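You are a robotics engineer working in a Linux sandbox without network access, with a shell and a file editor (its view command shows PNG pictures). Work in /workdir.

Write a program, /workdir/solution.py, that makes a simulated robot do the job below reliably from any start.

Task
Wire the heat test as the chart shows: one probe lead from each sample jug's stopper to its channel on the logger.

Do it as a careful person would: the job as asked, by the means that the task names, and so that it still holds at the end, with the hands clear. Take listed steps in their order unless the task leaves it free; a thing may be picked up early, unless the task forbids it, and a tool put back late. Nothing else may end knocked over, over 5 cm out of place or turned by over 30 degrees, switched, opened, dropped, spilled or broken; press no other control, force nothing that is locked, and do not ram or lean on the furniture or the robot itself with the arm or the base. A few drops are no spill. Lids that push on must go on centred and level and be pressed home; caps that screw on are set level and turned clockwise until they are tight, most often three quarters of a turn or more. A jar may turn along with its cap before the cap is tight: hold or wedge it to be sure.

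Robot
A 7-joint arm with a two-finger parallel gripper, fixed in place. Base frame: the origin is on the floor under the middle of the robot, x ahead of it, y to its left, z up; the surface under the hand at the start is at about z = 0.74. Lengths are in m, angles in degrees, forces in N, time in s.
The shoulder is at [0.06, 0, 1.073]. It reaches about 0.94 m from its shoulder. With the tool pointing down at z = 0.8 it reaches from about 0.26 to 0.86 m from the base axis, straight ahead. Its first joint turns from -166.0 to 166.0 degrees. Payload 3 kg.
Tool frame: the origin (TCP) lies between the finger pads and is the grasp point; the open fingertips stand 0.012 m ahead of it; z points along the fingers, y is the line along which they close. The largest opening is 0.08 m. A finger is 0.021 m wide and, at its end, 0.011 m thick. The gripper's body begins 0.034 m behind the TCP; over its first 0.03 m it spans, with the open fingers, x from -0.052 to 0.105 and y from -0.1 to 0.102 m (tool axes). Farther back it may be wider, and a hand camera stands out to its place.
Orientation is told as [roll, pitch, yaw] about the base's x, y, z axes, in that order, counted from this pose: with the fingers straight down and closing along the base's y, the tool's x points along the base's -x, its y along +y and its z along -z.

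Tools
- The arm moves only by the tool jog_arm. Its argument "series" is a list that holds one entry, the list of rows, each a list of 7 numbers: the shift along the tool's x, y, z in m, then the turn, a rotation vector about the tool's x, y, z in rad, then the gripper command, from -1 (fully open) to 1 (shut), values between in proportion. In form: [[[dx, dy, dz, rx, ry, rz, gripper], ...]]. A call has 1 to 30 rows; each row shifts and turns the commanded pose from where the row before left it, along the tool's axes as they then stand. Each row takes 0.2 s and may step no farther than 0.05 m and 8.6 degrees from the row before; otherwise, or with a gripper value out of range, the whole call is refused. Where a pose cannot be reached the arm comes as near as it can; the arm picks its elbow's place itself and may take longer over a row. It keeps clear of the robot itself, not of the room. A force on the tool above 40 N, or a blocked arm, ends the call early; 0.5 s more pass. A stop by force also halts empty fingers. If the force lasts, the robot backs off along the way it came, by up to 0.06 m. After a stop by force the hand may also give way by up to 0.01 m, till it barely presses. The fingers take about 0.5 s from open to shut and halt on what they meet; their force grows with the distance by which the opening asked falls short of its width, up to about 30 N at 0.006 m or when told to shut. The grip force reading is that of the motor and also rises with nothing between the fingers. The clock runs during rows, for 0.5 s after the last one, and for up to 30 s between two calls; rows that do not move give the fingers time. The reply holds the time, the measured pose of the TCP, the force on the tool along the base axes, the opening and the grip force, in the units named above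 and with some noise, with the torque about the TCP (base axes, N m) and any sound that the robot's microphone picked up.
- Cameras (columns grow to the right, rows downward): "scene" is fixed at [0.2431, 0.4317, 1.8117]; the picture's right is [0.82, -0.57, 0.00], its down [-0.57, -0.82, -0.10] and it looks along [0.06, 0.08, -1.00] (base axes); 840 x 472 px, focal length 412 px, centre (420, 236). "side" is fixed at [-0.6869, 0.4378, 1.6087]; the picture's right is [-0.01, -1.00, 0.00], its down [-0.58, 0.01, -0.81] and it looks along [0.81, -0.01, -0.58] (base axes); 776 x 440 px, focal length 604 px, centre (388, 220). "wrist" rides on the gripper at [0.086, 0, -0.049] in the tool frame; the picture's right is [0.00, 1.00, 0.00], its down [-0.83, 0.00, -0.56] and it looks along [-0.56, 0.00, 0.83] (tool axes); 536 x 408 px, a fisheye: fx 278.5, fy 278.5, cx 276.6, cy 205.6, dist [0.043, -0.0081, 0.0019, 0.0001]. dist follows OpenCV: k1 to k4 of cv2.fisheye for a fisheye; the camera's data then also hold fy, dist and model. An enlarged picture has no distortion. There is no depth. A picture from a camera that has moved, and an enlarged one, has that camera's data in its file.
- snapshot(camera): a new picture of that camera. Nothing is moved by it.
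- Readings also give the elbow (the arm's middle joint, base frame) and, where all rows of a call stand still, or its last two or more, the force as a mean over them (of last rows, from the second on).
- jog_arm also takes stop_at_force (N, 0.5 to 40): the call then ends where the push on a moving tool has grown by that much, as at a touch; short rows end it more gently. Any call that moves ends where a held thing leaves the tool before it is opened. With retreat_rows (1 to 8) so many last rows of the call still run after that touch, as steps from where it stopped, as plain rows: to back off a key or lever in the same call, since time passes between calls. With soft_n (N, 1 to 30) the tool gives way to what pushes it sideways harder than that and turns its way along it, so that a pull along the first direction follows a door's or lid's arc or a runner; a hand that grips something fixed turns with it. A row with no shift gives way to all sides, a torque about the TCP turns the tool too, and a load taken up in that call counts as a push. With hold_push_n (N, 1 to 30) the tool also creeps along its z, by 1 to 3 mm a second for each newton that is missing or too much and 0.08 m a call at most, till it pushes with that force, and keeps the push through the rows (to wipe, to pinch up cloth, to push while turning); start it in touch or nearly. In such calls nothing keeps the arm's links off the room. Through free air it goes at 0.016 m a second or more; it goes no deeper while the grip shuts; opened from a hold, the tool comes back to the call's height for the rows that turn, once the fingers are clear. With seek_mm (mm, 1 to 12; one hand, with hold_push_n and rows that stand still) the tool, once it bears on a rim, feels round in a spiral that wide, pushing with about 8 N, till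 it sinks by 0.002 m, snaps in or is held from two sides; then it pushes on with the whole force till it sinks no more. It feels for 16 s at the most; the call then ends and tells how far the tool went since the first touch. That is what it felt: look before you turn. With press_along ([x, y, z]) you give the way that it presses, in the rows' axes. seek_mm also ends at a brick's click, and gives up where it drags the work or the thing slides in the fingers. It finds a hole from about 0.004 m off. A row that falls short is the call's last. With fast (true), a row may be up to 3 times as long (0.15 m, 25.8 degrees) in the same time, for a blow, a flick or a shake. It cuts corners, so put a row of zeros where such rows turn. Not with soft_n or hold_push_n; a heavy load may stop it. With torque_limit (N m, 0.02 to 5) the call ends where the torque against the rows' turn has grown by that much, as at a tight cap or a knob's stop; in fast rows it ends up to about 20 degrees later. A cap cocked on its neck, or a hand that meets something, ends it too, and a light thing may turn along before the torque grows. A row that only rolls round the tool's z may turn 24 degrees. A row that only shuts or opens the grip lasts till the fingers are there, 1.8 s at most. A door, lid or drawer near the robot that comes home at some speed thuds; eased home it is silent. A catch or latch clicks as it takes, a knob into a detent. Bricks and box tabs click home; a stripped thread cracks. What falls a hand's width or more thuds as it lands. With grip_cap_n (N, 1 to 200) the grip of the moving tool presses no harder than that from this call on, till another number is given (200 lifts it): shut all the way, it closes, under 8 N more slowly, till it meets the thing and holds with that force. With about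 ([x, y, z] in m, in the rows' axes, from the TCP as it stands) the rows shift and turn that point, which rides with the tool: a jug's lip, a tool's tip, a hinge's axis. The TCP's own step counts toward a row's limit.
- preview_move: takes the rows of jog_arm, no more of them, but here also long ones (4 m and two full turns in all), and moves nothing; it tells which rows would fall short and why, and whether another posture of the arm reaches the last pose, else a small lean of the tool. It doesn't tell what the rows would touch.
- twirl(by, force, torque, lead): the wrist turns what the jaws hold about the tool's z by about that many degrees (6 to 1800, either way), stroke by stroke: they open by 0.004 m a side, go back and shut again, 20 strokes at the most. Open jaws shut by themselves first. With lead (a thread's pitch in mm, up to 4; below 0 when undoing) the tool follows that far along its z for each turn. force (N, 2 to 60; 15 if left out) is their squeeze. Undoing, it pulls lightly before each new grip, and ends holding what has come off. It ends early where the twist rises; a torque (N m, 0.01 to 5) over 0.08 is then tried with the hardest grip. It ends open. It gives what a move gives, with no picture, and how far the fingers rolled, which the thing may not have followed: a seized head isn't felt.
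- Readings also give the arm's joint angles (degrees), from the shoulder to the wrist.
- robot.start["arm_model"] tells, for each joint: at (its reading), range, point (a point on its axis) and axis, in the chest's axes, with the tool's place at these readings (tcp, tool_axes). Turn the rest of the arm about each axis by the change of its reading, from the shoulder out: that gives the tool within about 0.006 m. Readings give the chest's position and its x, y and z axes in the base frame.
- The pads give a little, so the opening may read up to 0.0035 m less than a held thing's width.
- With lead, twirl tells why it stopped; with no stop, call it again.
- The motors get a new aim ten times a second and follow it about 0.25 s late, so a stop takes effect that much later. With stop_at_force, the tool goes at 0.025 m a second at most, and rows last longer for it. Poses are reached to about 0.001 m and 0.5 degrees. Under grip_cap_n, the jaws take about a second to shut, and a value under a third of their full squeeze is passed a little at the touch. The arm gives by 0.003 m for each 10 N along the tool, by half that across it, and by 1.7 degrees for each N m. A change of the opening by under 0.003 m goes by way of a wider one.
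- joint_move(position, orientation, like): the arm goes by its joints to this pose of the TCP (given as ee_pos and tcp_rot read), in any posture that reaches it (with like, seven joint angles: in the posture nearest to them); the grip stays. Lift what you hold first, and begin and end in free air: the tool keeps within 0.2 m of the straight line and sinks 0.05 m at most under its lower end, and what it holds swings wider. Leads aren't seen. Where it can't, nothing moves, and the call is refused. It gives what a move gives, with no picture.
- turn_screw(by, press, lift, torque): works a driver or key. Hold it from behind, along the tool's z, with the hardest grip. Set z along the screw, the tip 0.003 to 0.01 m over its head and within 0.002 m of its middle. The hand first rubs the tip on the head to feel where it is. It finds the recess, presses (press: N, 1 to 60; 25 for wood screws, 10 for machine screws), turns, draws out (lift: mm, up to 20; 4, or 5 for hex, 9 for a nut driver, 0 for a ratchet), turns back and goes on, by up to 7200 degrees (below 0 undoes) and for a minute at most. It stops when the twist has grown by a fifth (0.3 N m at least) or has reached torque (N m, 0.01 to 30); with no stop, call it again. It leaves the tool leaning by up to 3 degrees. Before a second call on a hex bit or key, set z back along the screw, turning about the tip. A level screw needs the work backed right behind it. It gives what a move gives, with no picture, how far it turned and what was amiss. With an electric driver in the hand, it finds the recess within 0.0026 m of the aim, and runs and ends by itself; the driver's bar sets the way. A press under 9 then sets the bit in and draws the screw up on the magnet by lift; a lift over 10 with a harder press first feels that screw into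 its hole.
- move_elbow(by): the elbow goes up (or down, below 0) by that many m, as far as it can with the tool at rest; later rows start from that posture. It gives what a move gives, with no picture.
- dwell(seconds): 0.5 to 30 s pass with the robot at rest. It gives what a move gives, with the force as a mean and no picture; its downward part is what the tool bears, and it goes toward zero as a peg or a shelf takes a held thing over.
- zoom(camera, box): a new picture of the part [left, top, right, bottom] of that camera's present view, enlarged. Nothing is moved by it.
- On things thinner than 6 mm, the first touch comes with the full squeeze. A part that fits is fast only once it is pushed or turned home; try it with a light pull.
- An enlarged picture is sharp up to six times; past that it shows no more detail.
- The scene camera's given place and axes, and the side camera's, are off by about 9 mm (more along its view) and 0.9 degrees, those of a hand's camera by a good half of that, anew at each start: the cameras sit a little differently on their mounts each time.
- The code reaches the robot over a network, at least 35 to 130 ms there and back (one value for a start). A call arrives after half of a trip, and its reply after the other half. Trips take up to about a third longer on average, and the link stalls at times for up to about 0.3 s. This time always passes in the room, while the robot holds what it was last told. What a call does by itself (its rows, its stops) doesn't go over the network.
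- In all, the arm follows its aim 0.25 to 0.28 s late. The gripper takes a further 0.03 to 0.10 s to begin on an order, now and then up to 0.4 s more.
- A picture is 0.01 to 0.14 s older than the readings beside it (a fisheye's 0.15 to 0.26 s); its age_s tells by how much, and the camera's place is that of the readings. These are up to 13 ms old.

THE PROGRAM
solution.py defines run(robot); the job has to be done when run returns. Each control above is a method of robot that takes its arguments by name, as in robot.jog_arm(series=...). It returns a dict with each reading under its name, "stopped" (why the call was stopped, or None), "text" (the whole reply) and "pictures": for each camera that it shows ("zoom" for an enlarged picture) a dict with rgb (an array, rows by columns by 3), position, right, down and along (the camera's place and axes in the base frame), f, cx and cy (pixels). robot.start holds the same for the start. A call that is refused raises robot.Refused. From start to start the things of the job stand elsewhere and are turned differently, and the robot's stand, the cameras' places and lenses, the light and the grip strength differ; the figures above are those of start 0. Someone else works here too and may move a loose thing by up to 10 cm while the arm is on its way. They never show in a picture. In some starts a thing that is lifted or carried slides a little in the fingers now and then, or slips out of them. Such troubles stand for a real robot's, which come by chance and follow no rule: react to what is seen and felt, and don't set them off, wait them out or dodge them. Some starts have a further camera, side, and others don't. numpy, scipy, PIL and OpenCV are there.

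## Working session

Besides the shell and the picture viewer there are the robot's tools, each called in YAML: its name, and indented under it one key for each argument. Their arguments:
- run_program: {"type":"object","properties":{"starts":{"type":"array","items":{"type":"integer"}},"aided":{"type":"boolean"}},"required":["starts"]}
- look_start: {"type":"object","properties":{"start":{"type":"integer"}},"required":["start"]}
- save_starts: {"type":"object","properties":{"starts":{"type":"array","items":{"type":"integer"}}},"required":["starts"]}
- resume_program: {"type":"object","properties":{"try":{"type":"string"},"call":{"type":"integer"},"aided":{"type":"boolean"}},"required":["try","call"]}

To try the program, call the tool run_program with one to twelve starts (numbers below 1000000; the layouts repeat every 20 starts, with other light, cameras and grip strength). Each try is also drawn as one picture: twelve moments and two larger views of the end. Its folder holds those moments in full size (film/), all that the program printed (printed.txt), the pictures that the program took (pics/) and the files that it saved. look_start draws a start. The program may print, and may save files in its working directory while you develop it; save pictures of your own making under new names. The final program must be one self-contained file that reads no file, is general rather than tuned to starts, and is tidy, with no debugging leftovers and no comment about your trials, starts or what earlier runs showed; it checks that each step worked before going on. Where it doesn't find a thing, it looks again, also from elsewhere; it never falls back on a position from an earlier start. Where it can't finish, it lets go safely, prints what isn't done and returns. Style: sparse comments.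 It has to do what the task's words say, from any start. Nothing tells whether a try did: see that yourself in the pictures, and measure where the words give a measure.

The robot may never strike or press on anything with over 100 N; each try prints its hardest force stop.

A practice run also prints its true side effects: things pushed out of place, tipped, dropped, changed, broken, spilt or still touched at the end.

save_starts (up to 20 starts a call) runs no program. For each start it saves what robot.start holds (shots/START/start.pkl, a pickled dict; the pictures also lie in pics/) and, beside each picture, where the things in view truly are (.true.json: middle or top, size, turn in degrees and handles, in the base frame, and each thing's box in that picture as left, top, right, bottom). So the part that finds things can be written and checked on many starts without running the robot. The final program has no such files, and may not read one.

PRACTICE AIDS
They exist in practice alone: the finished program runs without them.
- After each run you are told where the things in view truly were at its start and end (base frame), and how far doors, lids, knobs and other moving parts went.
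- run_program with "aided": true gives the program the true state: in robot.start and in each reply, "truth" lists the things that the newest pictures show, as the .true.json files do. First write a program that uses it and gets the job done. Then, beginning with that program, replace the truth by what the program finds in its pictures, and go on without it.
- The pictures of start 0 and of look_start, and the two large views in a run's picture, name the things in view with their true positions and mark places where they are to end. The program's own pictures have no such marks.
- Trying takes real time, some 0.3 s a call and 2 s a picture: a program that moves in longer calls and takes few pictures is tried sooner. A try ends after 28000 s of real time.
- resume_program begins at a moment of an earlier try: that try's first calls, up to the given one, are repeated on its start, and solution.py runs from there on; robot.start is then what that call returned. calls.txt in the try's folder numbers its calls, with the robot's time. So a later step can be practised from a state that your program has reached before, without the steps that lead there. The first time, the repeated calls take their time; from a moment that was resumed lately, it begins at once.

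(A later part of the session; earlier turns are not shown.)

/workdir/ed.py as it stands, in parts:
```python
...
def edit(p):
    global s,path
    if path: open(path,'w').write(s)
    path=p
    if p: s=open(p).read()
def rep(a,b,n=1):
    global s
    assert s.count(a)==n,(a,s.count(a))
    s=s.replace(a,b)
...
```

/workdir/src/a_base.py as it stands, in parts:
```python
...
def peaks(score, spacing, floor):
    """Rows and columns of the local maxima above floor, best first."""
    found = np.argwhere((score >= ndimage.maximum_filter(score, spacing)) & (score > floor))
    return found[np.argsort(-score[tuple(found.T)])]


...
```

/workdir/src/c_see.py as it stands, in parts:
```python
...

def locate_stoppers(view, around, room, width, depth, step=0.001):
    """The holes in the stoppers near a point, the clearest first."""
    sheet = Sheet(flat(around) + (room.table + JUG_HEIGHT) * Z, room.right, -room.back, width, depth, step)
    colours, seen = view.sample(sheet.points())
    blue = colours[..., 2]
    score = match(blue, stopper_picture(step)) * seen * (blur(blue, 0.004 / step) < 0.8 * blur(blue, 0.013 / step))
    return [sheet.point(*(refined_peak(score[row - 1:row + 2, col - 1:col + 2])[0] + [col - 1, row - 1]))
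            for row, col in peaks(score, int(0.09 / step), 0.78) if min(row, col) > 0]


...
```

```bash
cd /workdir && sed -n 331,650p src/f_job.py
```

```text
        if hand.opening == 0:
            hand.grip(hand.reading["grip_width"] + 0.012)
        self.held = self.taken = self.way_out = self.way_back = None
        hand.load, hand.trail = np.zeros((0, 3)), []
        hand.shift(away, stop_at_force=6)
        hand.grip(0.08)

    def lay_down(self, place):
        hand = self.hand
        touched = hand.line(place + 0.006 * Z, step=0.005, stop_at_force=6)
        if touched or hand.line(place + 0.002 * Z, step=0.002, stop_at_force=4):
            hand.shift(0.002 * Z)
        self.let_go(0.05 * Z - 0.01 * self.room.back)

    def shift_end(self, lead):
        """Lays the held end where it can be taken better."""
        hand, held, tool = self.hand, self.in_hand(), self.hand.pose()
        lying, goal = lead.ends[held.kind], tool[0]
        hand.shift(0.025 * Z)
        for end, (place, axes) in itertools.islice(clear_spots(held, tool, lying, lying.bench, hand), 0, 60, 5):
            if hand.reach(place + 0.025 * Z, axes, place):
                lead.ends[end.kind], goal = end, place
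                print("   laid at", self.room.local(end.middle)[:2].round(3), round(np.degrees(bearing(end.way) - self.yaw)))
                break
        self.lay_down(goal)

    def drag(self, pinch, goal, lift):
        """Pulls a lead over the bench by its cable."""
        hand = self.hand
        print("   drag", self.room.local(pinch.place)[:2].round(3), self.room.local(goal)[:2].round(3))
        self.close_on(pinch)
        hand.shift(lift * Z)
        hand.line(goal + lift * Z, step=0.005, stop_at_force=CABLE_PULL)
        self.lay_down(flat(hand.pose()[0]) + goal[2] * Z)

    def fetch(self, lead, kind):
        """Draws an end that can't be seen or reached towards the open bench, following the cable from its other end."""
        bench, other = self.bench, PROBE if kind is PLUG else PLUG
        if other is PROBE and other in lead.seated:
            raise Trouble("a plug can't be found")
        end = lead.ends[other]
        if other in lead.seated:
            home = self.home(lead, other)
            end = End(other, bench.below(home.tail) + home.front - home.tail, home.way)
        points = bench.strayed_cable(end, lead.astray.get(kind))
        options = cable_pinches(end, points, bench, self.hand, lead.tried[kind], far=True)
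        print("#", self.hand.reading["time"], "FETCH", kind.name, lead.jug.channel + 1, len(points), self.room.local(points[-1])[:2].round(3), len(options))
        pinch = self.hover(options)
        lead.tried[kind].append(pinch)
        slack = CABLE_LENGTH + pinch.handle.along + other.body + other.boot
        self.drag(pinch, drag_goal(pinch, points[-1], slack, bench, self.hand, end.tail), 0.02)

    def aligned(self, home, side, gap):
        """The tool pose that puts the held end on a hole's axis with its tip a gap before the mouth."""
        axes = hold(home.way, np.degrees(np.arctan2(self.held.way[2], self.held.way[0])), side)
        return home.along(-home.kind.pin - gap) - axes @ self.held.front, axes

    def sides(self, kind):
        return [-Z] if kind is PLUG else [heading(self.yaw + angle) for angle in np.radians([0, 20, -20, 40, -40])]

    def carry(self, lead, kind):
        """Brings the held end before its hole; gives the side that the hand holds it from."""
        hand, home = self.hand, self.home(lead, kind)
        hand.shift(0.02 * Z)
        hand.shift(0.03 * Z - 0.02 * self.room.back)
        self.inspect()
        for side in self.sides(kind):
            if hand.reach(*self.aligned(home, side, STANDOFF[kind]), self.aligned(home, side, -kind.pin)[0]):
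                return side
        raise Trouble(f"no way to carry the {kind.name}")

    def line_up(self, lead, kind, side):
        """Sights the hole and the held end together; gives the end as it is to stand."""
        hand, room, jug, aside = self.hand, self.room, lead.jug, 0.0
        if kind is PROBE:
            hand.rest()
            holes = locate_stoppers(hand.picture(jug.hole, 0.05), jug.hole, room, 0.07, 0.07, 0.0003)
            if not holes:
                raise Trouble("the stopper's hole can't be seen")
            jug.hole = holes[0]
            # Beside the ring round the hole, the point shows against plain white.
            aside = 0.017 * np.cross(side, Z) * np.sign(room.local(jug.hole)[0]) - 0.009 * side
        home = self.way_out = self.home(lead, kind)
        for _ in range(3):
            (place, axes), before = self.aligned(home, side, 0.008), self.held
            hand.line(place + aside, axes, stop_at_force=4)
            view = self.inspect(over_stopper=kind is PROBE)
            if abs(self.depth(home) + 0.008) < 0.003 and dist(self.held.way, before.way) < 0.08:
                break
        if kind is PLUG:
            socket = sight_socket(view, home.front, room)
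            if socket is None:
                raise Trouble("the socket can't be seen")
            home.front = socket
            print("   socket", ((room.local(home.front) - room.local(room.socket(jug.channel)))[:2] * 1000).round(1))
        return home

    def depth(self, home):
        return (self.in_hand().along(home.kind.pin) - home.front) @ home.way

    def enter(self, home, side, pecks):
        """Feels for the hole with the tip, mainly along the line of sight, where the picture tells least."""
        hand, across = self.hand, np.cross(home.way, side)
        for deeper, sideways in pecks:
            place, axes = self.aligned(home, side, 0.004)
            hand.settle(place + 0.0022 * (deeper * side + sideways * across), axes)
            hand.shift(0.011 * home.way, step=0.001, stop_at_force=8)
            print("   peck", deeper, sideways, bool(hand.reading["stopped"]), round(self.depth(home) * 1000, 1), hand.reading["ft_force"])
            if hand.reading["grip_width"] < HOLDING_WIDTH:
                raise Trouble(f"the {home.kind.name} has slipped out of the fingers")
            if self.depth(home) > 0.0038:
                return True
            hand.shift(-(self.depth(home) + 0.004) * home.way)
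        return False

    def ease(self, home):
        """Gives way to what pushes the hand across the hole's axis."""
        for _ in range(3):
            force = self.hand.rest(0.8)
            across = force - home.way * (force @ home.way)
            print("   ease", (across @ np.column_stack([self.room.right, self.room.back, Z])).round(1))
            if np.linalg.norm(across) < 2.5:
                break
            self.hand.shift(0.001 * unit(across))

    def grip_pose(self, home, side, gap):
        """The tool pose for a full grip on an end that stands a gap out of its hole."""
        return home.along(-gap - home.kind.grip - 0.001) - 0.003 * side, hold(home.way, LEANS[0], side)

    def grip_in_hole(self, home, side, gap):
        hand = self.hand
        hand.line(*self.grip_pose(home, side, gap), step=0.004, stop_at_force=5)
        hand.settle(*self.grip_pose(home, side, gap))
        hand.grip(0.0, grip_cap_n=12)
        if hand.grip(0.0, grip_cap_n=200) < HOLDING_WIDTH:
            raise Trouble(f"the {home.kind.name} has come out again")
        self.grasp(End(home.kind, home.along(-gap), home.way))

    def press_home(self, home, side):
        """Pushes till the end snaps in, with a fresh grip where it binds."""
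        hand, kind, snaps = self.hand, home.kind, self.hand.snaps
        for attempt in range(4):
            if attempt > 1:
                gap = kind.pin - self.depth(home)
                hand.grip(0.022)
                self.grip_in_hole(home, side, gap)
            self.ease(home)
            if self.depth(home) < kind.pin - 0.012:
                hand.shift((kind.pin - 0.008 - self.depth(home)) * home.way, step=0.003, stop_at_force=16)
            hand.shift((kind.pin + 0.008 - self.depth(home)) * home.way, step=0.001, stop_at_force=20 if attempt else 16)
            print("   push", hand.snaps - snaps, round(self.depth(home) * 1000, 1), hand.reading["ft_force"])
            if hand.snaps > snaps or (attempt > 1 and self.depth(home) > kind.pin - 0.002):
                return
        raise Trouble(f"the {kind.name} doesn't snap home")

    def leave(self, lead, kind):
        self.mark(lead, kind, True)
        self.let_go(-0.07 * self.hand.aim[1][:, 2])

    def insert(self, lead, kind):
        side = self.carry(lead, kind)
        for pecks in (PECKS[:5], PECKS):
            home = self.line_up(lead, kind, side)
            if self.enter(home, side, pecks):
                self.press_home(home, side)
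                self.leave(lead, kind)
                return
            self.hand.line(*self.aligned(home, side, STANDOFF[kind]), stop_at_force=8)
        raise Trouble(f"the {kind.name} doesn't go in")

    def reseat(self, lead, kind, gap):
        """Takes hold of an end that stands out of its hole, and presses it home."""
        hand, home = self.hand, self.home(lead, kind)
        hand.grip(0.024)
        for side in self.sides(kind):
            place, axes = self.grip_pose(home, side, gap)
            if hand.reach(place - 0.06 * axes[:, 2], axes, place):
                self.grip_in_hole(home, side, gap)
                self.press_home(home, side)
                self.leave(lead, kind)
                return
        raise Trouble(f"the arm can't get at the {kind.name}")

    def recover(self):
        """Draws out what is half in, lays what is held back where it lay, and lifts the hand clear."""
        hand, home = self.hand, self.way_out
        print("   recover", hand.reading["grip_width"], self.room.local(hand.pose()[0]).round(3) if self.leads else "")
        if self.taken and hand.reading["grip_width"] < HOLDING_WIDTH:
            self.taken.astray[self.held.kind] = self.bench
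        if hand.opening == 0 and hand.reading["grip_width"] > 0.001 and self.way_back is not None:
            if home is not None:
                hand.shift(-max(self.depth(home) + STANDOFF[home.kind], 0) * home.way, step=0.004, stop_at_force=25)
            with contextlib.suppress(Trouble):
                hand.retrace()
                self.lay_down(self.way_back)
                return
        near_bench = self.leads and hand.pose()[0][2] < self.room.table + 0.03
        self.let_go(0.05 * Z - 0.01 * self.room.back if near_bench else -0.05 * hand.aim[1][:, 2])

    def step(self):
        """Takes one end a step nearer to its place; one that has fallen comes first, lest it be taken for another."""
        self.find_jugs()
        seen = self.track()
        strays = [(lead, kind) for lead, kind in self.undone() if kind in lead.astray and lead.searches < 10]
        lead, kind = (strays or self.undone())[0]
        if strays:
            lead.searches += 1
            seen = [(owner, end) for owner, end in seen if owner is lead and end.kind is kind and end.score > 0.5]
        choice = self.choose(seen)
        if choice is None or (strays and lead.searches % 3 == 0 and choice[2][0].handle.limp):
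            self.fetch(lead, kind)
        else:
            self.handle(*choice)

    def handle(self, lead, end, options):
        """Puts an end in if it can be taken firmly, or else brings it to lie better."""
        print("#", self.hand.reading["time"], end.kind.name, lead.jug.channel + 1, self.room.local(end.middle)[:2].round(3), round(np.degrees(bearing(end.way) - self.yaw)), round(end.score, 2), "cost", round(options[0].cost, 1))
        pinch = options[0]
        try:
            pinch = self.hover(options)
            if not pinch.handle.limp:
                pinch = self.look_closer(lead, end, pinch)
                end = lead.ends[end.kind]
                print("   skew", round(np.degrees(np.arccos(np.clip(pinch.way @ end.way, -1, 1)))))
            if pinch.handle.limp:
                slack = -pinch.handle.along - end.kind.body / 2
                self.drag(pinch, drag_goal(pinch, end.middle, slack, end.bench, self.hand), 0.008)
            elif self.take(lead, end, pinch):
                self.insert(lead, end.kind)
            else:
                self.shift_end(lead)
        finally:
            lead.tried[end.kind].append(pinch)

    def undone(self):
        return [(lead, kind) for kind in (PLUG, PROBE) for lead in self.leads if kind not in lead.seated]

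    def gap_seen(self, home):
        """Looks how far an end stands out of its hole, from further places if it isn't seen there."""
        gap = None
        for pitch, swing in ((70, 0), (60, 0.5), (60, -0.5)) if home.kind is PLUG else ((25, 0), (25, 0.5), (25, -0.5)):
            if self.hand.look_from(home.middle, 0.22, pitch, self.yaw + swing):
                gap = seat_gap(self.hand.picture(home.middle, 0.075), home)
                if gap is not None and gap < SEATED_WITHIN:
                    break
        return gap

    def seen_empty(self, lead, kind):
        hand, hole = self.hand, self.home(lead, kind).front
        if not hand.look_from(hole, 0.26, 45 if kind is PLUG else 70, self.yaw):
            return False
        view = hand.picture(hole, 0.13)
        if kind is PLUG:
            return lead.jug.channel in dict(socket_pixels(view, self.room, 0.004))
        return bool(locate_stoppers(view, hole, self.room, 0.07, 0.07, 0.0005))

    def check(self):
        """Looks at every end in its hole, and stops at the first that has to be put right."""
        self.confirmed = set()
        leads = sorted(self.leads, key=lambda lead: self.room.local(lead.jug.hole)[0])
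        for kind, lead in itertools.product((PLUG, PROBE), leads):
            gap = self.gap_seen(self.home(lead, kind))
            if gap is None:
                print("   NOT SEEN", kind.name, lead.jug.channel + 1)
                if self.seen_empty(lead, kind):
                    self.mark(lead, kind, False)
                    lead.astray[kind] = self.bench
                    raise Trouble(f"a {kind.name} has come out")
            elif gap < SEATED_WITHIN:
                self.confirmed.add((lead, kind))
            else:
                print("   STANDS OUT", kind.name, lead.jug.channel + 1)
                self.reseat(lead, kind, gap)
                raise Trouble(f"a {kind.name} had to be pressed home again")

    def attempt(self, action):
        """Does one thing; where that fails, brings the hand to a safe state."""
        try:
            action()
        except (Trouble, self.robot.Refused, ValueError, IndexError, cv2.error) as trouble:
            print(f"Not yet: {trouble}.")
            self.recover()
            return False
        return True

    def withdraw(self):
        self.hand.look_from(self.room.at(0, 0.03, JUG_HEIGHT), 0.36, 58, self.yaw)

    def work(self):
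        if not any(self.attempt(self.survey) for _ in range(3)):
            return
        steps = 0
        for _ in range(6):
            while self.undone() and steps < MOST_STEPS:
                self.attempt(self.step)
                steps += 1
            if self.undone() or self.attempt(self.check):
                break
        self.attempt(self.withdraw)

    def report(self):
        if not self.leads:
            print("Not done: no lead has been wired.")
        for lead, kind in itertools.product(self.leads, (PLUG, PROBE)):
            if kind not in lead.seated:
                print(f"Not done: the {kind.name} for channel {lead.jug.channel + 1} isn't in.")
            elif not self.undone() and (lead, kind) not in self.confirmed:
                print(f"The {kind.name} for channel {lead.jug.channel + 1} was put in, but not seen seated at the end.")
        if len(self.confirmed) == 2 * CHANNELS:
            print("All leads are wired as the chart shows.")


def run(robot):
    job = Job(robot)
    job.work()
    job.report()
```

```bash
cd /workdir && sed -n 130,240p src/b_arm.py; cat src/d_leads.py
```

```text
                 (wrist - 0.13 * fore + 0.08 * pivot, 0.042), (wrist - 0.19 * fore + 0.04 * pivot, 0.055),
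                 (wrist - 0.25 * fore, 0.06), (wrist - 0.32 * fore, 0.065), (points[:, 3], 0.09),
                 (flange - 0.04 * roll, 0.052), (flange + 0.01 * roll, 0.052), (flange + 0.06 * roll, 0.047),
                 ((wrist + flange) / 2, 0.052)]
        centres, radii = np.stack([centre for centre, _ in balls], 1), [radius for _, radius in balls]
        return (np.minimum(room.gap(centres), centres[..., 2] - room.table) - radii).min(1)

    def postures(self, place, axes, room, near):
        """Postures for a pose, best first, with their costs: away from the joints' ends and the room."""
        random = np.random.default_rng(0)
        swing = random.uniform(-65, 65, 160)
        seeds = np.radians(np.column_stack([
            np.degrees(bearing(place)) - swing, random.uniform(-10, 50, 160), swing, np.full(160, 120.0),
            random.uniform(-155, 155, 160), random.uniform(-10, 80, 160), random.uniform(-190, 110, 160)]))
        q, reached = self.solve(place, axes, np.vstack([near, near + random.normal(0, 0.25, (30, 7)), seeds]))
        q = q[reached]
        if not len(q):
            return q, np.zeros(0)
        margin = np.degrees(np.minimum(q - self.low, self.high - q))
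        gap = self.link_gap(q, room)
        cost = ((np.maximum(20 - margin, 0) / 8) ** 2).sum(1) + (np.maximum(0.06 - gap, 0) / 0.016) ** 2
        cost += (q[:, 2] / 0.9) ** 2 + 0.25 * ((q - near) ** 2).sum(1)
        order = [i for i in np.argsort(cost) if gap[i] > 0.008 and margin[i].min() > 3]
        return q[order], cost[order]


class Hand:
    """Moves the robot and takes its pictures."""

    def __init__(self, robot, room):
        self.robot, self.room, self.arm = robot, room, Arm(robot.start)
        self.reading = robot.start
        self.aim = self.pose()
        self.opening, self.snaps = 0.08, 0
        self.load, self.tether, self.trail = np.zeros((0, 3)), None, []
        self.mount = np.zeros(6)
        self.wrist = robot.start["pictures"].get("wrist") or robot.snapshot(camera="wrist")["pictures"]["wrist"]
        view, (place, axes) = View(self.wrist), self.aim
        self.eye_place, self.eye_axes = axes.T @ (view.place - place), axes.T @ view.axes

    def pose(self):
        axes = Rotation.from_euler("xyz", self.reading["tcp_rot"], degrees=True).as_matrix() @ FINGERS_DOWN
        return np.array(self.reading["ee_pos"], float), axes

    def joints(self):
        return np.radians(self.reading["joint angles"])

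    def note(self, reading, aim):
        self.reading = reading
        self.snaps += any(sound in str(reading.get("heard")) for sound in ("snap", "click"))
        if reading.get("heard"): print("   heard", reading["heard"])
        if "40" in str(reading["stopped"]) or (reading["stopped"] and "asked" not in reading["stopped"]): print("   STOP", reading["stopped"][:90], reading["ft_force"])
        astray = reading["stopped"] or dist(self.pose()[0], aim[0]) > 0.008
        self.aim = self.pose() if astray else aim
        return reading

    def rest(self, seconds=0.5):
        """Waits, and gives the mean force on the tool."""
        self.note(self.robot.dwell(seconds=seconds), self.aim)
        return np.array(self.reading.get("mean force", self.reading["ft_force"]), float)

    def jog(self, rows, aim, **options):
        grip = float(np.clip(1 - self.opening / 0.04, -1, 1))
        rows = [[*map(float, row), grip] for row in rows]
        return self.note(self.robot.jog_arm(series=[rows], **options), aim)

    def grip(self, opening, **options):
        self.opening = opening
        self.jog([np.zeros(6)] * 2, self.aim, **options)
        return self.reading["grip_width"]

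    def line(self, place, axes=None, step=0.03, **options):
        """Goes straight to a pose; tells whether the move was stopped."""
        start, start_axes = self.aim
        axes = start_axes if axes is None else axes
        spin = rotvec(start_axes.T @ axes)
        count = int(max(dist(place, start) / step, np.linalg.norm(spin) / 0.12)) + 1
        frames = start_axes @ Rotation.from_rotvec(np.outer(np.arange(count + 1) / count, spin)).as_matrix()
        rows = [np.r_[frame.T @ (place - start), spin] / count for frame in frames[:-1]]
        for first in range(0, count, 30):
            last = min(first + 30, count)
            if self.jog(rows[first:last], (start + (place - start) * last / count, frames[last]), **options)["stopped"]:
                return True
        return False

    def shift(self, by, **options):
        return self.line(self.aim[0] + by, **options)

    def settle(self, place, axes):
        """Goes to a pose close by, and takes out what the joints' friction leaves."""
        for _ in range(4):
            self.aim = self.pose()
            if dist(self.aim[0], place) < 0.0005 and np.linalg.norm(rotvec(self.aim[1].T @ axes)) < 0.006:
                break
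            self.line(place, axes)
            self.rest()

    def hand_gap(self, places, axes, opening=None):
        """Least distance of the hand and its load from the room's things, and from the bench top."""
        body = np.vstack([HAND, finger_points(self.opening if opening is None else opening), self.load])
        points = np.reshape(places, (-1, 1, 3)) + body @ np.reshape(axes, (-1, 3, 3)).transpose(0, 2, 1)
        return self.room.gap(points).min(1), points[..., 2].min(1) - self.room.table

    def route_cost(self, stops):
        """The length of a way through postures, or infinity where it isn't clear."""
        q = np.vstack([np.linspace(a, b, int(np.abs(b - a).max() / 0.07) + 3) for a, b in zip(stops, stops[1:])])
        places, axes = self.arm.chain(q)[:2]
        gap = np.minimum.reduce([*self.hand_gap(places, axes), self.arm.link_gap(q, self.room)])
        gone = np.r_[0, np.cumsum(np.linalg.norm(np.diff(places, axis=0), axis=1))]
        wanted = np.minimum(0.03, np.minimum(gap[0] + 0.1 * gone, gap[-1] + 0.1 * (gone[-1] - gone)) - 0.004)
        if (gap < wanted).any():


# ---------------------------------------------------------------- finding the leads

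@dataclass(frozen=True)
class Kind:
    """Sizes of a lead's end, along its axis from the front of its body."""
    name: str
    pin: float
    pin_radius: float
    body: float
    radius: float
    boot: float
    grip: float


PLUG = Kind("plug", 0.014, 0.00175, 0.028, 0.006, 0.008, 0.020)
PROBE = Kind("probe", 0.045, 0.002, 0.032, 0.0065, 0.008, 0.0205)
CABLE_RADIUS = 0.00225
CABLE_STRIDE = 0.008
CABLE_LENGTH = 0.64
STENCIL = (0.1, 0.024)


@dataclass(eq=False)
class End:
    """A plug or probe: where the front of its body is, and the way it points."""
    kind: Kind
    front: np.ndarray
    way: np.ndarray
    score: float = 0.0
    bench: "Bench" = None

    def along(self, distance):
        return self.front + np.multiply.outer(distance, self.way)

    @property
    def middle(self):
        return self.along(-self.kind.body / 2)

    @property
    def tail(self):
        return self.along(-self.kind.body - self.kind.boot)


@functools.lru_cache(None)
def stencils(kind, step):
    """Weights that pick out an end in each of a bench picture's layers."""
    points = Sheet(np.zeros(3), X, Y, *STENCIL, step).points()
    ahead, aside = points[..., 0] - kind.body / 2, np.abs(points[..., 1])

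    def box(rear, front, radius):
        inside = np.clip(np.minimum(ahead - rear, front - ahead) / step + 0.5, 0, 1)
        return inside * np.clip((radius - aside) / step + 0.5, 0, 1)

    def mean(area):
        return area / area.sum()

    tail = -kind.body - kind.boot
    body, boot = box(-kind.body, 0, kind.radius), box(tail, -kind.body, 0.003)
    rim = box(tail - 0.002, 0.005, kind.radius + 0.004) - body
    light = 0.12 * mean(box(tail - 0.012, tail - 0.001, 0.002)) - 0.1 * mean(boot)
    if kind is PLUG:
        weights = {"dark": 0.7 * (body + 2 * boot - rim) / body.sum(),
                   "light": light - 0.12 * mean(box(0.017, 0.027, 0.002))}
    else:
        weights = {"yellow": 0.7 * (body - rim) / body.sum(), "dark": 0.15 * mean(boot), "light": light}
    return {name: layer.astype(np.float32) for name, layer in weights.items()}


class Bench:
    """A picture of the bench top as seen from straight above, sorted into bare green and the things on it."""

    def __init__(self, view, room, centre, width, depth, step):
        self.sheet = Sheet(flat(centre) + (room.table + 0.006) * Z, room.right, -room.back, width, depth, step)
        self.eye, points = view.place, self.sheet.points()
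        self.colours, seen = view.sample(points)
        self.seen = seen & ~self.shaded(room)
        coarse = cv2.resize(self.colours, None, fx=step / 0.003, fy=step / 0.003, interpolation=cv2.INTER_AREA)
        ground = cv2.resize(cv2.medianBlur(coarse.astype(np.uint8), 17), self.sheet.shape[::-1]).astype(np.float32)
        red, green = self.colours[..., 0], self.colours[..., 1]
        self.on_bench = self.seen & (room.local(points)[..., 1] > room.edge) & (greenness(ground) > 0.03)
        self.yellow = np.clip((yellowness(self.colours) - 0.15) / 0.25, 0, 1) * self.seen
        beside = np.maximum(ground[..., 0], self.opened(blur(red, 0.8), 0.012))
        self.light = np.clip((red - beside) / (0.6 * ground[..., 1] + 15), 0, 1) * (1 - self.yellow) * self.seen
        greyer = 1 - np.maximum(greenness(self.colours), 0) / np.maximum(greenness(ground), 0.05)
        darker = 1 - green / (ground[..., 1] + 1)
        self.dark = np.clip(2.5 * (greyer + darker - 0.65), 0, 1) * np.clip((darker + 0.15) / 0.3, 0, 1) * self.on_bench

    def opened(self, layer, width):
        """A layer without its bright parts that are narrower than a width."""
        size = int(width / self.sheet.step) | 1
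        return cv2.morphologyEx(layer.astype(np.float32), cv2.MORPH_OPEN, cv2.getStructuringElement(cv2.MORPH_ELLIPSE, (size, size)))

    def below(self, points):
        """Where raised points show on the sheet."""
        drop = np.maximum(self.eye[2] - points[..., 2:], 0.02)
        return self.eye + (points - self.eye) * (self.eye[2] - self.sheet.origin[2]) / drop

    def shaded(self, room):
        """The part of the sheet that the logger and the jugs hide."""
        circle = np.array([heading(angle) for angle in np.linspace(0, 2 * np.pi, 24)])
        solids = [np.array([room.at(*(LOGGER_SIZE * corner)) for corner in itertools.product((-0.5, 0.5), (0, 1), (0, 1))])]
        solids += [np.vstack([flat(jug.hole) + radius * circle + (room.table + up) * Z for up, radius in zip(*JUG_PROFILE)])
                   for jug in room.jugs]
        mask = np.zeros(self.sheet.shape, np.uint8)
        for solid in solids:
            cv2.fillConvexPoly(mask, cv2.convexHull(self.sheet.pixel(self.below(solid)).astype(np.int32)), 1)
        return mask > 0

    def at(self, layer, points):
        pixels = self.sheet.pixel(points)
        return ndimage.map_coordinates(layer, [pixels[..., 1], pixels[..., 0]], order=1, output=np.float32)

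    def likeness(self, kind, middle, angle, slack):
        """The best place, within slack of a middle, for an end that points one way."""
        way = heading(angle)
        patch = Sheet(middle, way, np.cross(Z, way), STENCIL[0] + 2 * slack, STENCIL[1] + 2 * slack, self.sheet.step)
        corners = self.sheet.pixel(patch.point([0, 1, 0], [0, 0, 1]))
        warp = np.column_stack([corners[1] - corners[0], corners[2] - corners[0], corners[0]])
        score = 0
        for name, weights in stencils(kind, self.sheet.step).items():
            layer = cv2.warpAffine(getattr(self, name), warp, patch.shape[::-1],
                                   flags=cv2.INTER_LINEAR | cv2.WARP_INVERSE_MAP)
            score = score + cv2.matchTemplate(layer, weights, cv2.TM_CCORR)
        place, value = refined_peak(score)
        return End(kind, patch.point(*(place + np.array(weights.shape[::-1]) // 2)) + way * kind.body / 2, way, value)

    def fit(self, kind, middle, about=0.0, within=180):
        angles = about + np.radians(np.arange(-within, within + 1, 12))
        best = max((self.likeness(kind, middle, angle, 0.012) for angle in angles), key=lambda end: end.score)
        for spread in (5, 2, 1):
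            angles = bearing(best.way) + np.radians([-spread, 0, spread])
            best = max((self.likeness(kind, best.middle, angle, 0.003) for angle in angles), key=lambda end: end.score)
        return best

    def ends(self, kind):
        """The plugs or probes that lie here, the clearest first."""
        step = self.sheet.step
        blobs = blur(self.dark if kind is PLUG else self.yellow, 0.005 / step)
        found = []
        for row, col in peaks(blobs, int(0.015 / step), 0.35)[:12]:
            place = self.sheet.point(col, row)
            if all(dist(place, end.middle) > 0.012 for end in found):
                found.append(self.fit(kind, place))
        found.sort(key=lambda end: -end.score)
        return [end for i, end in enumerate(found)
                if end.score > 0.38 and all(dist(end.middle, other.middle) > 0.01 for other in found[:i])]

    def covered(self, end):
        """Whether a cable lies on an end's body."""
        kind = end.kind
        top = Sheet(end.middle, end.way, np.cross(Z, end.way), kind.body - 0.004, 2 * kind.radius - 0.004, 0.0005)
        other = (1 - self.yellow) * self.seen if kind is PROBE else self.light
        return (self.at(other, top.points()) > 0.5).mean() > 0.03

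    def follow(self, end, steps=95, gains=None):
        """Smooth, light lines from an end's tail: for each step the places, headings, costs and forerunners.

        With a map of gains, a line earns by each step, and so may not double back.
        """
        ridge = np.clip(2.2 * (blur(self.light, 0.0012 / self.sheet.step) - blur(self.light, 0.005 / self.sheet.step)), 0, 1)
        bends = np.radians([0, 5, -5, 11, -11, 19, -19, 30, -30, 45, -45] + [165, -165, 175, -175] * (gains is None))
        bend_costs = np.minimum((bends / 0.45) ** 2, 6)
        trail = [(end.tail[None], np.array([bearing(-end.way)]), np.zeros(1), np.zeros(1, int))]
        for _ in range(steps):
            places, angles, costs, _ = trail[-1]
            before = np.repeat(np.arange(len(places)), len(bends))
            angles = (angles[:, None] + bends).ravel()
            ways = CABLE_STRIDE * np.column_stack([np.cos(angles), np.sin(angles), 0 * angles])
            strength = np.minimum(self.at(ridge, places[before] + ways), self.at(ridge, places[before] + ways / 2))
            places = places[before] + ways
            costs = (costs[:, None] + bend_costs).ravel() + 2 * np.clip(1 - strength / 0.7, 0, 1) ** 2
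            if gains is not None:
                costs -= self.at(gains, places)
            order = np.argsort(costs)[:4000]
            cells = np.rint(np.column_stack([places[order, :2] / 0.003, angles[order] % (2 * np.pi) / 0.2])).astype(int)
            keep = order[np.sort(np.unique(cells @ [1 << 24, 1 << 8, 1], return_index=True)[1])[:500]]
            trail.append((places[keep], angles[keep], costs[keep], before[keep]))
        return trail

    def litter(self, end, cable=None):
        """Maps of all else that lies about an end and its cable, and of what of it stands higher than a cable."""
        own, step = np.zeros(self.sheet.shape, np.uint8), self.sheet.step
        cable = self.cable(end, 7) if cable is None else cable
        for line, width in (([end.along(end.kind.pin), end.front], 0.008), ([end.tail, *cable], 0.011)):
            cv2.polylines(own, [np.rint(self.sheet.pixel(line)).astype(np.int32)], False, 1, int(width / step))
        corners = [end.along(along) + aside * (end.kind.radius + 0.0025) * np.cross(Z, end.way)
                   for along in (0.003, -end.kind.body - end.kind.boot) for aside in (-1, 1)]
        cv2.fillConvexPoly(own, cv2.convexHull(np.rint(self.sheet.pixel(corners)).astype(np.int32)), 1)
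        others = self.on_bench & (own == 0)
        tall = np.clip((self.opened(np.maximum(self.yellow, self.dark) * others, 0.007) - 0.3) / 0.4, 0, 1)
        return np.maximum(np.clip((blur(self.light * others, 0.001 / step) - 0.25) / 0.4, 0, 1), tall), tall

    def cable(self, end, steps):
        """Points along the first stretch of an end's cable."""
        return best_line(self.follow(end, steps + 4))[:steps]

    def strayed_cable(self, end, before):
        """Points along an end's cable as far as it is seen; what lay there before already is more likely another's."""
        old = 0 if before is None else np.clip(2 * ndimage.maximum_filter(before.light, 5), 0, 1)
        trail = self.follow(end, int(CABLE_LENGTH / CABLE_STRIDE), 0.4 * (1 - old) * self.on_bench)
        return best_line(trail[:np.argmin([costs[0] for _, _, costs, _ in trail]) + 1])


def best_line(trail):
    index, points = 0, []
    for places, _, _, before in trail[::-1]:
        points.append(places[index])
        index = before[index]
    return np.array(points[::-1])


def link_cost(trail, probe):
    """How poorly a traced cable of about a lead's length runs into a probe's tail."""
    return min((costs + (np.linalg.norm(places - probe.tail, axis=1) / 0.008) ** 2
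                + 4 * (1 - np.cos(angles - bearing(probe.way)))).min() for places, angles, costs, _ in trail[60:])


def side_by_side_cost(plug, probe):
    offset = probe.tail - plug.tail
    return min(abs(offset @ plug.way) / 0.004 + np.linalg.norm(offset) / 0.02 + 12 * dist(plug.way, probe.way), 22)


def bench_edge(view, room):
    """How far in front of the logger the green top ends."""
    sheet = Sheet(room.at(0, -0.25, 0), room.right, -room.back, 0.5, 0.4, 0.002)
    colours, seen = view.sample(sheet.points())
    green = ((greenness(colours) > 0.05) & seen).mean(1)
    return room.local(sheet.point(0, np.argmax(np.cumsum(green - 0.5))))[1]
```

```bash
cd /workdir && cat src/e_hold.py src/e_inhand.py dev_tail.py
```

```text
# ---------------------------------------------------------------- choosing how to take hold

LEANS = (45, 40)
TOUCH_HEIGHT = 0.016
OVER_CABLES = 0.0042
SELF_SQUARING = np.radians(46)
CABLE_SLANT = np.radians(66)


@dataclass(frozen=True)
class Handle:
    """A part of a lead to close the fingers on, along from the front of an end's body."""
    along: float
    radius: float
    firm: bool = False
    cost: float = 0.0

    @property
    def thin(self):
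        return self.radius < 0.003

    @property
    def limp(self):
        return self.radius == CABLE_RADIUS


@dataclass
class Pinch:
    """A way to take hold. A firm one holds an end for insertion; the others only serve to shift it."""
    handle: Handle
    place: np.ndarray
    axes: np.ndarray
    opening: float
    raised: bool
    dirt: float
    cost: float

    @property
    def way(self):
        return unit(flat(self.axes[:, 0]))

    def like(self, other):
        return dist(self.place, other.place) < 0.006 and self.way @ other.way > 0.95


def hover_offset(room):
    return 0.06 * Z - 0.03 * room.back


def both_sides(middle, way, along, aside):
    """Points that fill a strip reaching to both sides of a line."""
    ahead, out = np.meshgrid(np.arange(-along, along + 1e-6, 0.0015), np.arange(-aside, aside + 1e-6, 0.0015))
    return middle + np.multiply.outer(ahead, way) + np.multiply.outer(out, np.cross(Z, way))


def pinches_on(handle, spot, line, length, litter, bench, hand):
    """The ways to close the fingers on a handle that lies along a line at a spot; length is what it has to each side."""
    room, (low, tall), found = hand.room, litter, []
    skews = np.radians(np.arange(-180, 180, 5))
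    slants = np.arccos(np.abs(np.cos(skews)))
    halves = np.minimum(0.009 * np.tan(slants) + handle.radius / (np.cos(slants) + 1e-6), length)
    usable = (np.abs(skews) if handle.firm else slants * handle.thin) < (CABLE_SLANT if handle.limp else SELF_SQUARING)
    skews, slants, halves = (values[usable & (halves < 0.037)] for values in (skews, slants, halves))
    ways = np.array([heading(bearing(line) + skew) for skew in skews])
    # An end that the fingers turn square also slides forward.
    places = flat(spot + np.outer(0.005 * slants * handle.firm, line)) + (room.table + TOUCH_HEIGHT) * Z
    for lean in LEANS:
        frames = np.array([hold(way, lean) for way in ways])
        gaps = np.min([hand.hand_gap(places + offset, frames, 0.04)[0] for offset in (0, 0.02 * Z, hover_offset(room))], 0)
        for i in np.flatnonzero(gaps > 0.005):
            place, way = places[i], ways[i]
            under_wrist = bench.at(tall, both_sides(place - 0.072 * way, way, 0.012, 0.018)).max() * (lean > 43)
            cost = handle.cost + slants[i] + max(0.015 - gaps[i], 0) / 0.015 + 2 * max(-way @ room.back, 0)
            cost += 0.02 * (LEANS[0] - lean) + 0.6 * under_wrist + 2 * (handle.limp and slants[i] > SELF_SQUARING)
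            for spare in (0.0055, 0.009) if handle.thin else (0.003, 0.0055):
                half = halves[i] + spare
                cables = bench.at(low, both_sides(place, way, 0.006, half + 0.013)).max()
                ends = bench.at(tall, both_sides(place, way, 0.012, half + 0.015)).max()
                raised = cables > 0.2 and slants[i] < 0.2 and not handle.firm and not handle.thin
                dirt = max(cables * (0.1 if raised else 1), ends)
                found.append(Pinch(handle, place + raised * OVER_CABLES * Z, frames[i], min(2 * half, 0.08), raised, dirt,
                                   cost + 8 * dirt - 60 * spare))
    return found


def pinches(end, bench, hand, tried):
    """The ways to pick an end up, the best first."""
    kind, litter, found = end.kind, bench.litter(end), []
    handles = [Handle(-kind.grip, kind.radius, firm=True)]
    handles += [Handle(shift - kind.body / 2, kind.radius, cost=2.5 + 40 * abs(shift)) for shift in (0, 0.007, -0.007)]
    if kind is PROBE:
        handles.append(Handle(0.55 * kind.pin, kind.pin_radius, cost=3.5))
    for handle in handles:
        if not found or found[0].cost > handle.cost - 0.3:
            length = max(kind.pin - handle.along, handle.along + kind.body + kind.boot)
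            for pinch in pinches_on(handle, end.along(handle.along), end.way, length, litter, bench, hand):
                pinch.cost += 1.5 * sum(pinch.like(other) for other in tried)
                found.append(pinch)
            found.sort(key=lambda pinch: pinch.cost)
    return found


def cable_pinches(end, points, bench, hand, tried, far=False):
    """The ways to take the cable that runs from an end through some points, the best first: near the end or far from it."""
    litter, found = bench.litter(end, points), []
    strength = ndimage.uniform_filter1d(bench.at(bench.light * bench.on_bench, points), 3, mode="nearest")
    seen = len(points) if far else np.flatnonzero(np.r_[strength < 0.2, True])[0]
    breadth = np.array([bench.at(bench.light, both_sides(b, unit(a - b), 0.006, 0.009)).sum() for a, b in zip(points, points[1:])])
    for i in range(max(seen - 36, 10) if far else 2, seen - 2, 2):
        doubled = max(breadth[i - 1] / (np.median(breadth[:seen]) + 1e-6) - 1.15, 0)
        along = -end.kind.body - end.kind.boot - i * CABLE_STRIDE
        handle = Handle(along, CABLE_RADIUS, cost=4.2 + 0.08 * (abs(seen - 7 - i) if far else i) + 4 * doubled + 3 * (strength[i] < 0.3))
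        found += pinches_on(handle, points[i], unit(points[i - 1] - points[i + 1]), 0.05, litter, bench, hand)
    for pinch in found:
        pinch.cost += 1.5 * sum(pinch.like(other) for other in tried)
    return sorted(found, key=lambda pinch: pinch.cost)


def drag_goal(pinch, spot, slack, bench, hand, anchor=None):
    """Where to drag a pinched cable so that what trails from a spot, a length of slack behind, comes to lie free.

    With an anchor, where the lead's other end is to stay, the drag may be as long as the cable allows.
    """
    room = hand.room
    litter = blur(np.maximum.reduce([bench.light, bench.dark, bench.yellow]), 0.015 / bench.sheet.step)
    start_gap = hand.hand_gap(pinch.place, pinch.axes, 0.01)[0][0]
    best, best_cost = pinch.place, np.inf
    distances = np.arange(0.04, 0.19 if anchor is None else 0.29, 0.02)
    for angle, distance in itertools.product(np.radians(np.arange(0, 360, 15)), distances):
        path = pinch.place + np.outer([0.1, 0.25, 0.5, 0.75, 1], distance * heading(angle))
        pull, from_edge = flat(path[-1] - spot), room.local(path[-1])[1] - room.edge
        drawn = np.linalg.norm(pull) - slack
        lying = spot + max(drawn, 0) * unit(pull)
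        right, back, _ = room.local(lying)
        cost = 12 * bench.at(litter, lying[None])[0] + abs(back - 0.6 * room.edge) / 0.04 + max(abs(right) - 0.25, 0) / 0.06
        cost += max(0.025 - from_edge, 0) / 0.005 + np.clip(0.05 - drawn, 0, 0.05) / 0.02 + distance / 0.2
        if anchor is not None:
            taut = dist(path[-1], anchor) + slack + 0.02 - CABLE_LENGTH
            cost += max(-drawn, 0) / 0.04 + max(taut, 0) / 0.002 + from_edge / 0.06
        if cost < best_cost and hand.hand_gap(path, pinch.axes, 0.01)[0].min() > min(start_gap - 0.002, 0.012):
            best, best_cost = path[-1], cost
    return best


def clear_spots(held, tool, lying, bench, hand):
    """Places to lay a held end where it can then be taken firmly, the nearest first, each with the tool's pose."""
    kind, room, step = held.kind, hand.room, 0.002
    sheet = Sheet(room.at(0, (room.edge - 0.07) / 2, 0), room.right, -room.back, 0.7, -room.edge - 0.07, step)
    points = sheet.points()
    low, tall = (bench.at(layer, points) for layer in bench.litter(lying))
    low += 0.5 * bench.at(~bench.on_bench * 1.0, points)
    stencil = Sheet(np.zeros(3), room.right, -room.back, 0.18, 0.18, step).points()
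    choices = []
    for angle in np.radians(np.arange(-90, 91, 15)):
        way = heading(bearing(room.back) + angle)
        ahead, aside = stencil @ way, np.abs(stencil @ np.cross(Z, way))
        area = (aside < 0.011) & (ahead > -kind.body) & (ahead < kind.body / 2 + kind.pin + 0.004)
        area |= (aside < 0.034) & (np.abs(ahead) < 0.018)
        behind = (aside < 0.015) & (ahead < 0) & (ahead > -0.09)
        dirt = sum(cv2.filter2D(layer, -1, mask.astype(np.float32), borderType=cv2.BORDER_REPLICATE)
                   for layer, mask in ((low + tall, area), (0.05 * tall, behind)))[::4, ::4]
        places, spin = points[::4, ::4], np.arccos(np.clip(way @ held.way, -1, 1))
        brink = np.maximum(room.edge + 0.06 - room.local(places)[..., 1], 0)
        cost = np.sqrt(np.maximum(dirt, 0)) + np.linalg.norm(flat(places - held.middle), axis=-1) / 0.04 + spin + brink / 0.005
        choices += [(cost.flat[i], places.reshape(-1, 3)[i], way) for i in np.argsort(cost, axis=None)[:150]]
    for _, place, way in sorted(choices, key=lambda choice: choice[0]):
        spin = turn(Z, np.degrees(bearing(way) - bearing(held.way)))
        goal = flat(place) + spin @ (tool[0] - flat(held.middle)), spin @ tool[1]
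        regrip = [place + height * Z for height in (TOUCH_HEIGHT, 0.06)]
        eased = hold(unit(way + 0.25 * room.back), LEANS[0])
        if hand.hand_gap(*goal)[0][0] > 0.012 and hand.hand_gap(regrip, eased, 0.04)[0].min() > 0.02:
            yield End(kind, place + kind.radius * Z + way * kind.body / 2, way), goal


# ---------------------------------------------------------------- seeing an end in the fingers or in its hole

class Strip:
    """The picture along an end's supposed axis; distances count from the front of its body."""

    def __init__(self, view, end, step=0.0001):
        self.end, self.step = end, step
        self.sideways = unit(np.cross(end.front - view.place, end.way))
        self.upward = np.cross(self.sideways, end.way)
        self.foot, self.range = (view.place - end.front) @ np.column_stack([end.way, self.upward])
        sheet = Sheet(end.front, self.sideways, end.way, 0.02, 0.19, step)
        self.ahead, self.aside = ((np.arange(n) - n // 2) * step for n in sheet.shape)
        self.colours = blur(view.sample(sheet.points())[0], 1.8)

    def rise(self, layer, inner, outer):
        """How much a layer grows in a millimetre towards the tip, within a band on both sides of the axis."""
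        band = (np.abs(self.aside) >= inner) & (np.abs(self.aside) < outer)
        return ndimage.gaussian_filter1d(layer[:, band].mean(1), 1.5, order=1) * 0.001 / self.step

    def peak(self, profile, centre, slack):
        place, value = refined_peak(np.where(np.abs(self.ahead - centre) < slack, profile, -9)[None])
        return self.ahead[0] + place[0] * self.step, value

    def appears(self, ahead, up):
        return self.foot + (ahead - self.foot) * self.range / (self.range - up)

    def body_marks(self, slack):
        """Where the rear of the body or boot and the body's front appear, and how clear the fainter of them is."""
        kind = self.end.kind
        red, green, blue = np.moveaxis(np.log(self.colours + 14), -1, 0)
        if kind is PROBE:
            front, rear = self.rise(blue - red, 0, 0.0012), self.rise(red, 0, 0.0012)
            length = -self.appears(-kind.body, kind.radius)
        else:
            front, rear = self.rise(green, 0, 0.0044), self.rise(-red, 0, 0.0012)
            length = -self.appears(-kind.body - kind.boot, 0.0025)
        support = np.roll(ndimage.maximum_filter1d(rear, int(0.006 / self.step)), int(length / self.step))
        front, sharp = self.peak(front, self.peak(np.minimum(front, 1.5) + 0.7 * support, 0, slack)[0], 0.001)
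        rear, clear = self.peak(rear, front - length, 0.004)
        return rear, front, sharp, clear

    def tail_first(self, rear, front):
        """Whether it is darker before a probe's body than behind it, where the black boot should be."""
        shade, out = grey(self.colours[:, np.abs(self.aside) < 0.002]).mean(1), np.linspace(0.002, 0.005, 9)
        return np.interp(front + out, self.ahead, shade).mean() < np.interp(rear - out, self.ahead, shade).mean()

    def plug_aside(self, front):
        """How far to the side a plug's body lies."""
        across = np.log(self.colours[(self.ahead < front - 0.0015) & (self.ahead > front - 0.005), :, 1] + 14).mean(0)
        slope, half = np.gradient(across), int(0.0058 / self.step)
        left, right = np.argmax(-slope[:len(slope) // 2 - half // 2]), np.argmax(slope[::-1][:len(slope) // 2 - half // 2])
        plausible = abs(len(slope) - left - right - 2 * half) * self.step < 0.0012
        return (left - right) / 2 * self.step if plausible else 0.0

    def tip_mark(self, front):
        """Where a probe's point appears before a light ground, along and across, and how clearly."""
        ahead, aside = np.mgrid[-25:26, -25:26] * self.step
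        shape = blur((ahead < 0.00035) & (np.abs(aside) < np.minimum(0.0007 - 0.45 * ahead, self.end.kind.pin_radius)), 1)
        slopes = np.gradient(np.log(grey(self.colours) + 14))
        steepness = np.hypot(*slopes) + 0.015
        score = sum(cv2.filter2D(slope / steepness, -1, -normal) for slope, normal in zip(slopes, np.gradient(shape)))
        near = (np.abs(self.ahead - front - self.end.kind.pin - 0.003) < 0.009)[:, None] & (np.abs(self.aside) < 0.007)
        (col, row), value = refined_peak(np.where(near, score, 0))
        return self.ahead[0] + row * self.step, self.aside[0] + col * self.step, value / np.hypot(*np.gradient(shape)).sum()


def held_end(view, guess, over_stopper=False):
    """How an end sits in the fingers, or None where it can't be made out.

    A probe's slant shows in how its point is foreshortened, where that stands against the stopper.
    """
    kind, strip = guess.kind, Strip(view, guess)
    rear, front, sharp, clear = strip.body_marks(0.016)
    tip, aside, plain = strip.tip_mark(front) if over_stopper else (0, 0, 0)
    print("   marks", kind.name, (np.array([rear, front, tip, aside]) * 1000).round(2), np.round([sharp, clear, plain], 2))
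    if sharp < 0.3 or (kind is PROBE and strip.tail_first(rear, front)):
        return None
    if plain < 0.55:
        return End(kind, guess.along(front) + (strip.plug_aside(front) if kind is PLUG else 0) * strip.sideways, guess.way)
    parts, pivot = np.array([-kind.body, 0, kind.pin]), front - kind.grip

    def misses(x):
        ahead, up, pitch = x
        radii = np.array([kind.radius - 0.0005, kind.pin_radius if strip.foot + pitch * strip.range > ahead else kind.radius, 0])
        outline = strip.appears(ahead + parts * np.cos(pitch) - radii * np.sin(pitch), up + parts * np.sin(pitch) + radii)
        return np.r_[(outline - [rear, front, tip]) * [0.5 * (clear > 0.8), 1, 1] / 0.0002, (up + (pivot - ahead) * pitch) / 0.0007, pitch / 0.15]

    fit = least_squares(misses, [front, 0, 0], x_scale=[0.001, 0.001, 0.03])
    ahead, up, pitch = fit.x
    print("   fit", (fit.x * [1000, 1000, 57.3]).round(1), round(fit.cost, 1), fit.fun.round(1))
    return End(kind, guess.along(ahead) + up * strip.upward + aside * strip.sideways,
               unit(guess.way + np.tan(pitch) * strip.upward))


def sight_socket(view, socket, room):
    """Where a socket appears from close above it, or None where it isn't there."""
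    sheet = Sheet(socket, room.right, -Z, 0.04, 0.055, 0.00025)
    place, value = refined_peak(match(grey(view.sample(sheet.points())[0]), socket_picture(sheet.step)))
    return view.hit(view.project(sheet.point(*place)), socket[2]) if value > 0.6 else None


def seat_gap(view, home):
    """How far an end stands out from where it is when seated, or None where it isn't seen there."""
    kind, strip = home.kind, Strip(view, home, 0.0002)
    length = kind.body + kind.boot
    boots = strip.rise(-np.log(strip.colours[..., 0] + 14), 0, 0.0015)
    shade = strip.colours[:, np.abs(strip.aside) < 0.003].mean(1)
    body = yellowness(shade) > 0.25 if kind is PROBE else (greenness(shade) < 0.05) & (grey(shade) < 0.6 * grey(shade).max())
    gaps = np.arange(-0.004, kind.pin, 0.0002)
    ends = np.interp(strip.appears(-gaps - length, 0.0025), strip.ahead, boots)
    filled = np.interp(strip.appears(-gaps[:, None] - np.linspace(0.2, 0.9, 9) * kind.body, kind.radius), strip.ahead, body).mean(1)
    best = np.argmax(ends * (filled > 0.7))
    print("   seat", kind.name, round(gaps[best] * 1000, 1), round(ends[best], 2), round(filled[best], 2))
    return gaps[best] if ends[best] > 0.25 and filled[best] > 0.7 else None


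_run = run
def run(robot):
    import pickle, sys, os, builtins, time
    np.set_printoptions(precision=4, suppress=True, linewidth=160)
    os.makedirs('views', exist_ok=True)
    log = open('log.txt', 'w')
    def say(*a, **k):
        builtins.print(*a, file=log, flush=True)
        if not str(a[0]).startswith(('  ', '#')): builtins.print(*a)
    globals()['print'] = say
    old = Hand.picture; n = [0]
    def picture(self, *a):
        v = old(self, *a); f = sys._getframe(1); tag = f.f_code.co_name; job = f.f_locals.get('self')
        d = dict(v.__dict__); d['rgb'] = v.rgb.astype(np.uint8); r = self.room
        held = getattr(job, 'held', None)
        pickle.dump({'view': d, 'mount': self.mount, 'args': a, 'time': self.reading['time'],
                     'room': (r.table, r.logger, r.back, r.edge, [(j.hole, j.colour, j.channel, j.wired) for j in r.jugs]),
                     'held': held and (held.kind.name, held.front, held.way),
                     'leads': [({k.name: (e.front, e.way) for k, e in l.ends.items()}, l.jug.channel, [k.name for k in l.seated]) for l in getattr(job, 'leads', [])]},
                    open(f'views/{n[0]:03d}_{tag}.pkl', 'wb'))
        cv2.imwrite(f'views/{n[0]:03d}_{tag}.jpg', d['rgb'][..., ::-1]); say(f'    [{n[0]} {tag}]'); n[0] += 1
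        return v
    Hand.picture = picture
    t = time.time()
    try: _run(robot)
    except Exception as e:
        import traceback
        say('   ' + traceback.format_exc()); say('CRASH', repr(e)[:150])
    finally: say('   wall', round(time.time() - t), 'cpu', round(time.process_time()))
```

```bash
cd /workdir && cp -r src src_024 && cat ed.py && python - <<'E'
from ed import *
edit('src/c_see.py')
rep('def locate_stoppers(view, around, room, width, depth, step=0.001):','def locate_stoppers(view, around, room, width, depth, step=0.001, floor=0.78):')
rep('peaks(score, int(0.09 / step), 0.78)','peaks(score, int(0.09 / step), floor)')
edit('src/f_job.py')
rep('''jug.hole, room, 0.07, 0.07, 0.0003)
''','''jug.hole, room, 0.07, 0.07, 0.0003, floor=0.62)
''')
rep('lead.searches < 10]','lead.searches < 8]')
edit(None)
E
cat off.py; ls runs/024_start16/views | grep line_up
```

```text
path=None; s=''
def edit(p):
    global s,path
    if path: open(path,'w').write(s)
    path=p
    if p: s=open(p).read()
def rep(a,b,n=1):
    global s
    assert s.count(a)==n,(a,s.count(a))
    s=s.replace(a,b)
def between(a,b,new):
    global s
    i=s.index(a); j=s.index(b,i); s=s[:i]+new+s[j:]
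import glob,pickle,json,time
for f in sorted(glob.glob('/workdir/src/[a-y]_*.py')): exec(compile(open(f).read(),f,'exec'))
np.set_printoptions(precision=4,suppress=True,linewidth=170)
def wr(f,im):
    im=np.clip(im,0,255).astype(np.uint8); cv2.imwrite(f,im[...,::-1] if im.ndim==3 else im)
def mkview(d,mount=None):
    v=View.__new__(View); v.__dict__.update(d); v.rgb=v.rgb.astype(np.float32)
    if mount is not None: v.remount(mount)
    return v
def survey(s):
    d=pickle.load(open(f'/workdir/runs/{"012" if s<10 else "013"}_start{s}/survey.pkl','rb'))
    t,l,b,j=d['room']; room=Room(t,l,b,[Jug(h) for h in j])
    return {k:mkview(v,d['mount']) for k,v in d['views'].items()},room,d
def truth(s):
    T={}
    for f in glob.glob(f'/workdir/shots/{s}/pics/*.true.json'):
        for t in json.load(open(f))['things']: T[(t['name'],tuple(t['centre']))]=t
    return list(T.values())
def grid(ims,cols):
    h=max(i.shape[0] for i in ims); w=max(i.shape[1] for i in ims)
    o=np.zeros((h*((len(ims)+cols-1)//cols),w*cols,3),np.float32)
    for k,i in enumerate(ims):
        if i.ndim==2: i=np.dstack([i]*3)
        o[(k//cols)*h:(k//cols)*h+i.shape[0],(k%cols)*w:(k%cols)*w+i.shape[1]]=i
    return o
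KINDS={'plug':PLUG,'probe':PROBE}
def load(run,n):
    d=pickle.load(open(glob.glob(f'/workdir/runs/{run}/views/{n:03d}_*.pkl')[0],'rb')) if isinstance(n,int) else pickle.load(open(n,'rb'))
    t,l,b,e,J=d['room']; d['room']=Room(t,l,b,e,[Jug(*j) for j in J]); v=d['view']=mkview(d['view'])
    if d['held']:
        k,f,w=d['held']; d['held']=End(KINDS[k],v.tool[0]+v.tool[1]@f,v.tool[1]@w)
    return d
def files(run,tag): return sorted(glob.glob(f'/workdir/runs/{run}/views/*_{tag}.pkl'))
039_line_up.jpg
039_line_up.pkl
050_line_up.jpg
050_line_up.pkl
055_line_up.jpg
055_line_up.pkl
063_line_up.jpg
063_line_up.pkl
071_line_up.jpg
071_line_up.pkl
079_line_up.jpg
079_line_up.pkl
101_line_up.jpg
101_line_up.pkl
```

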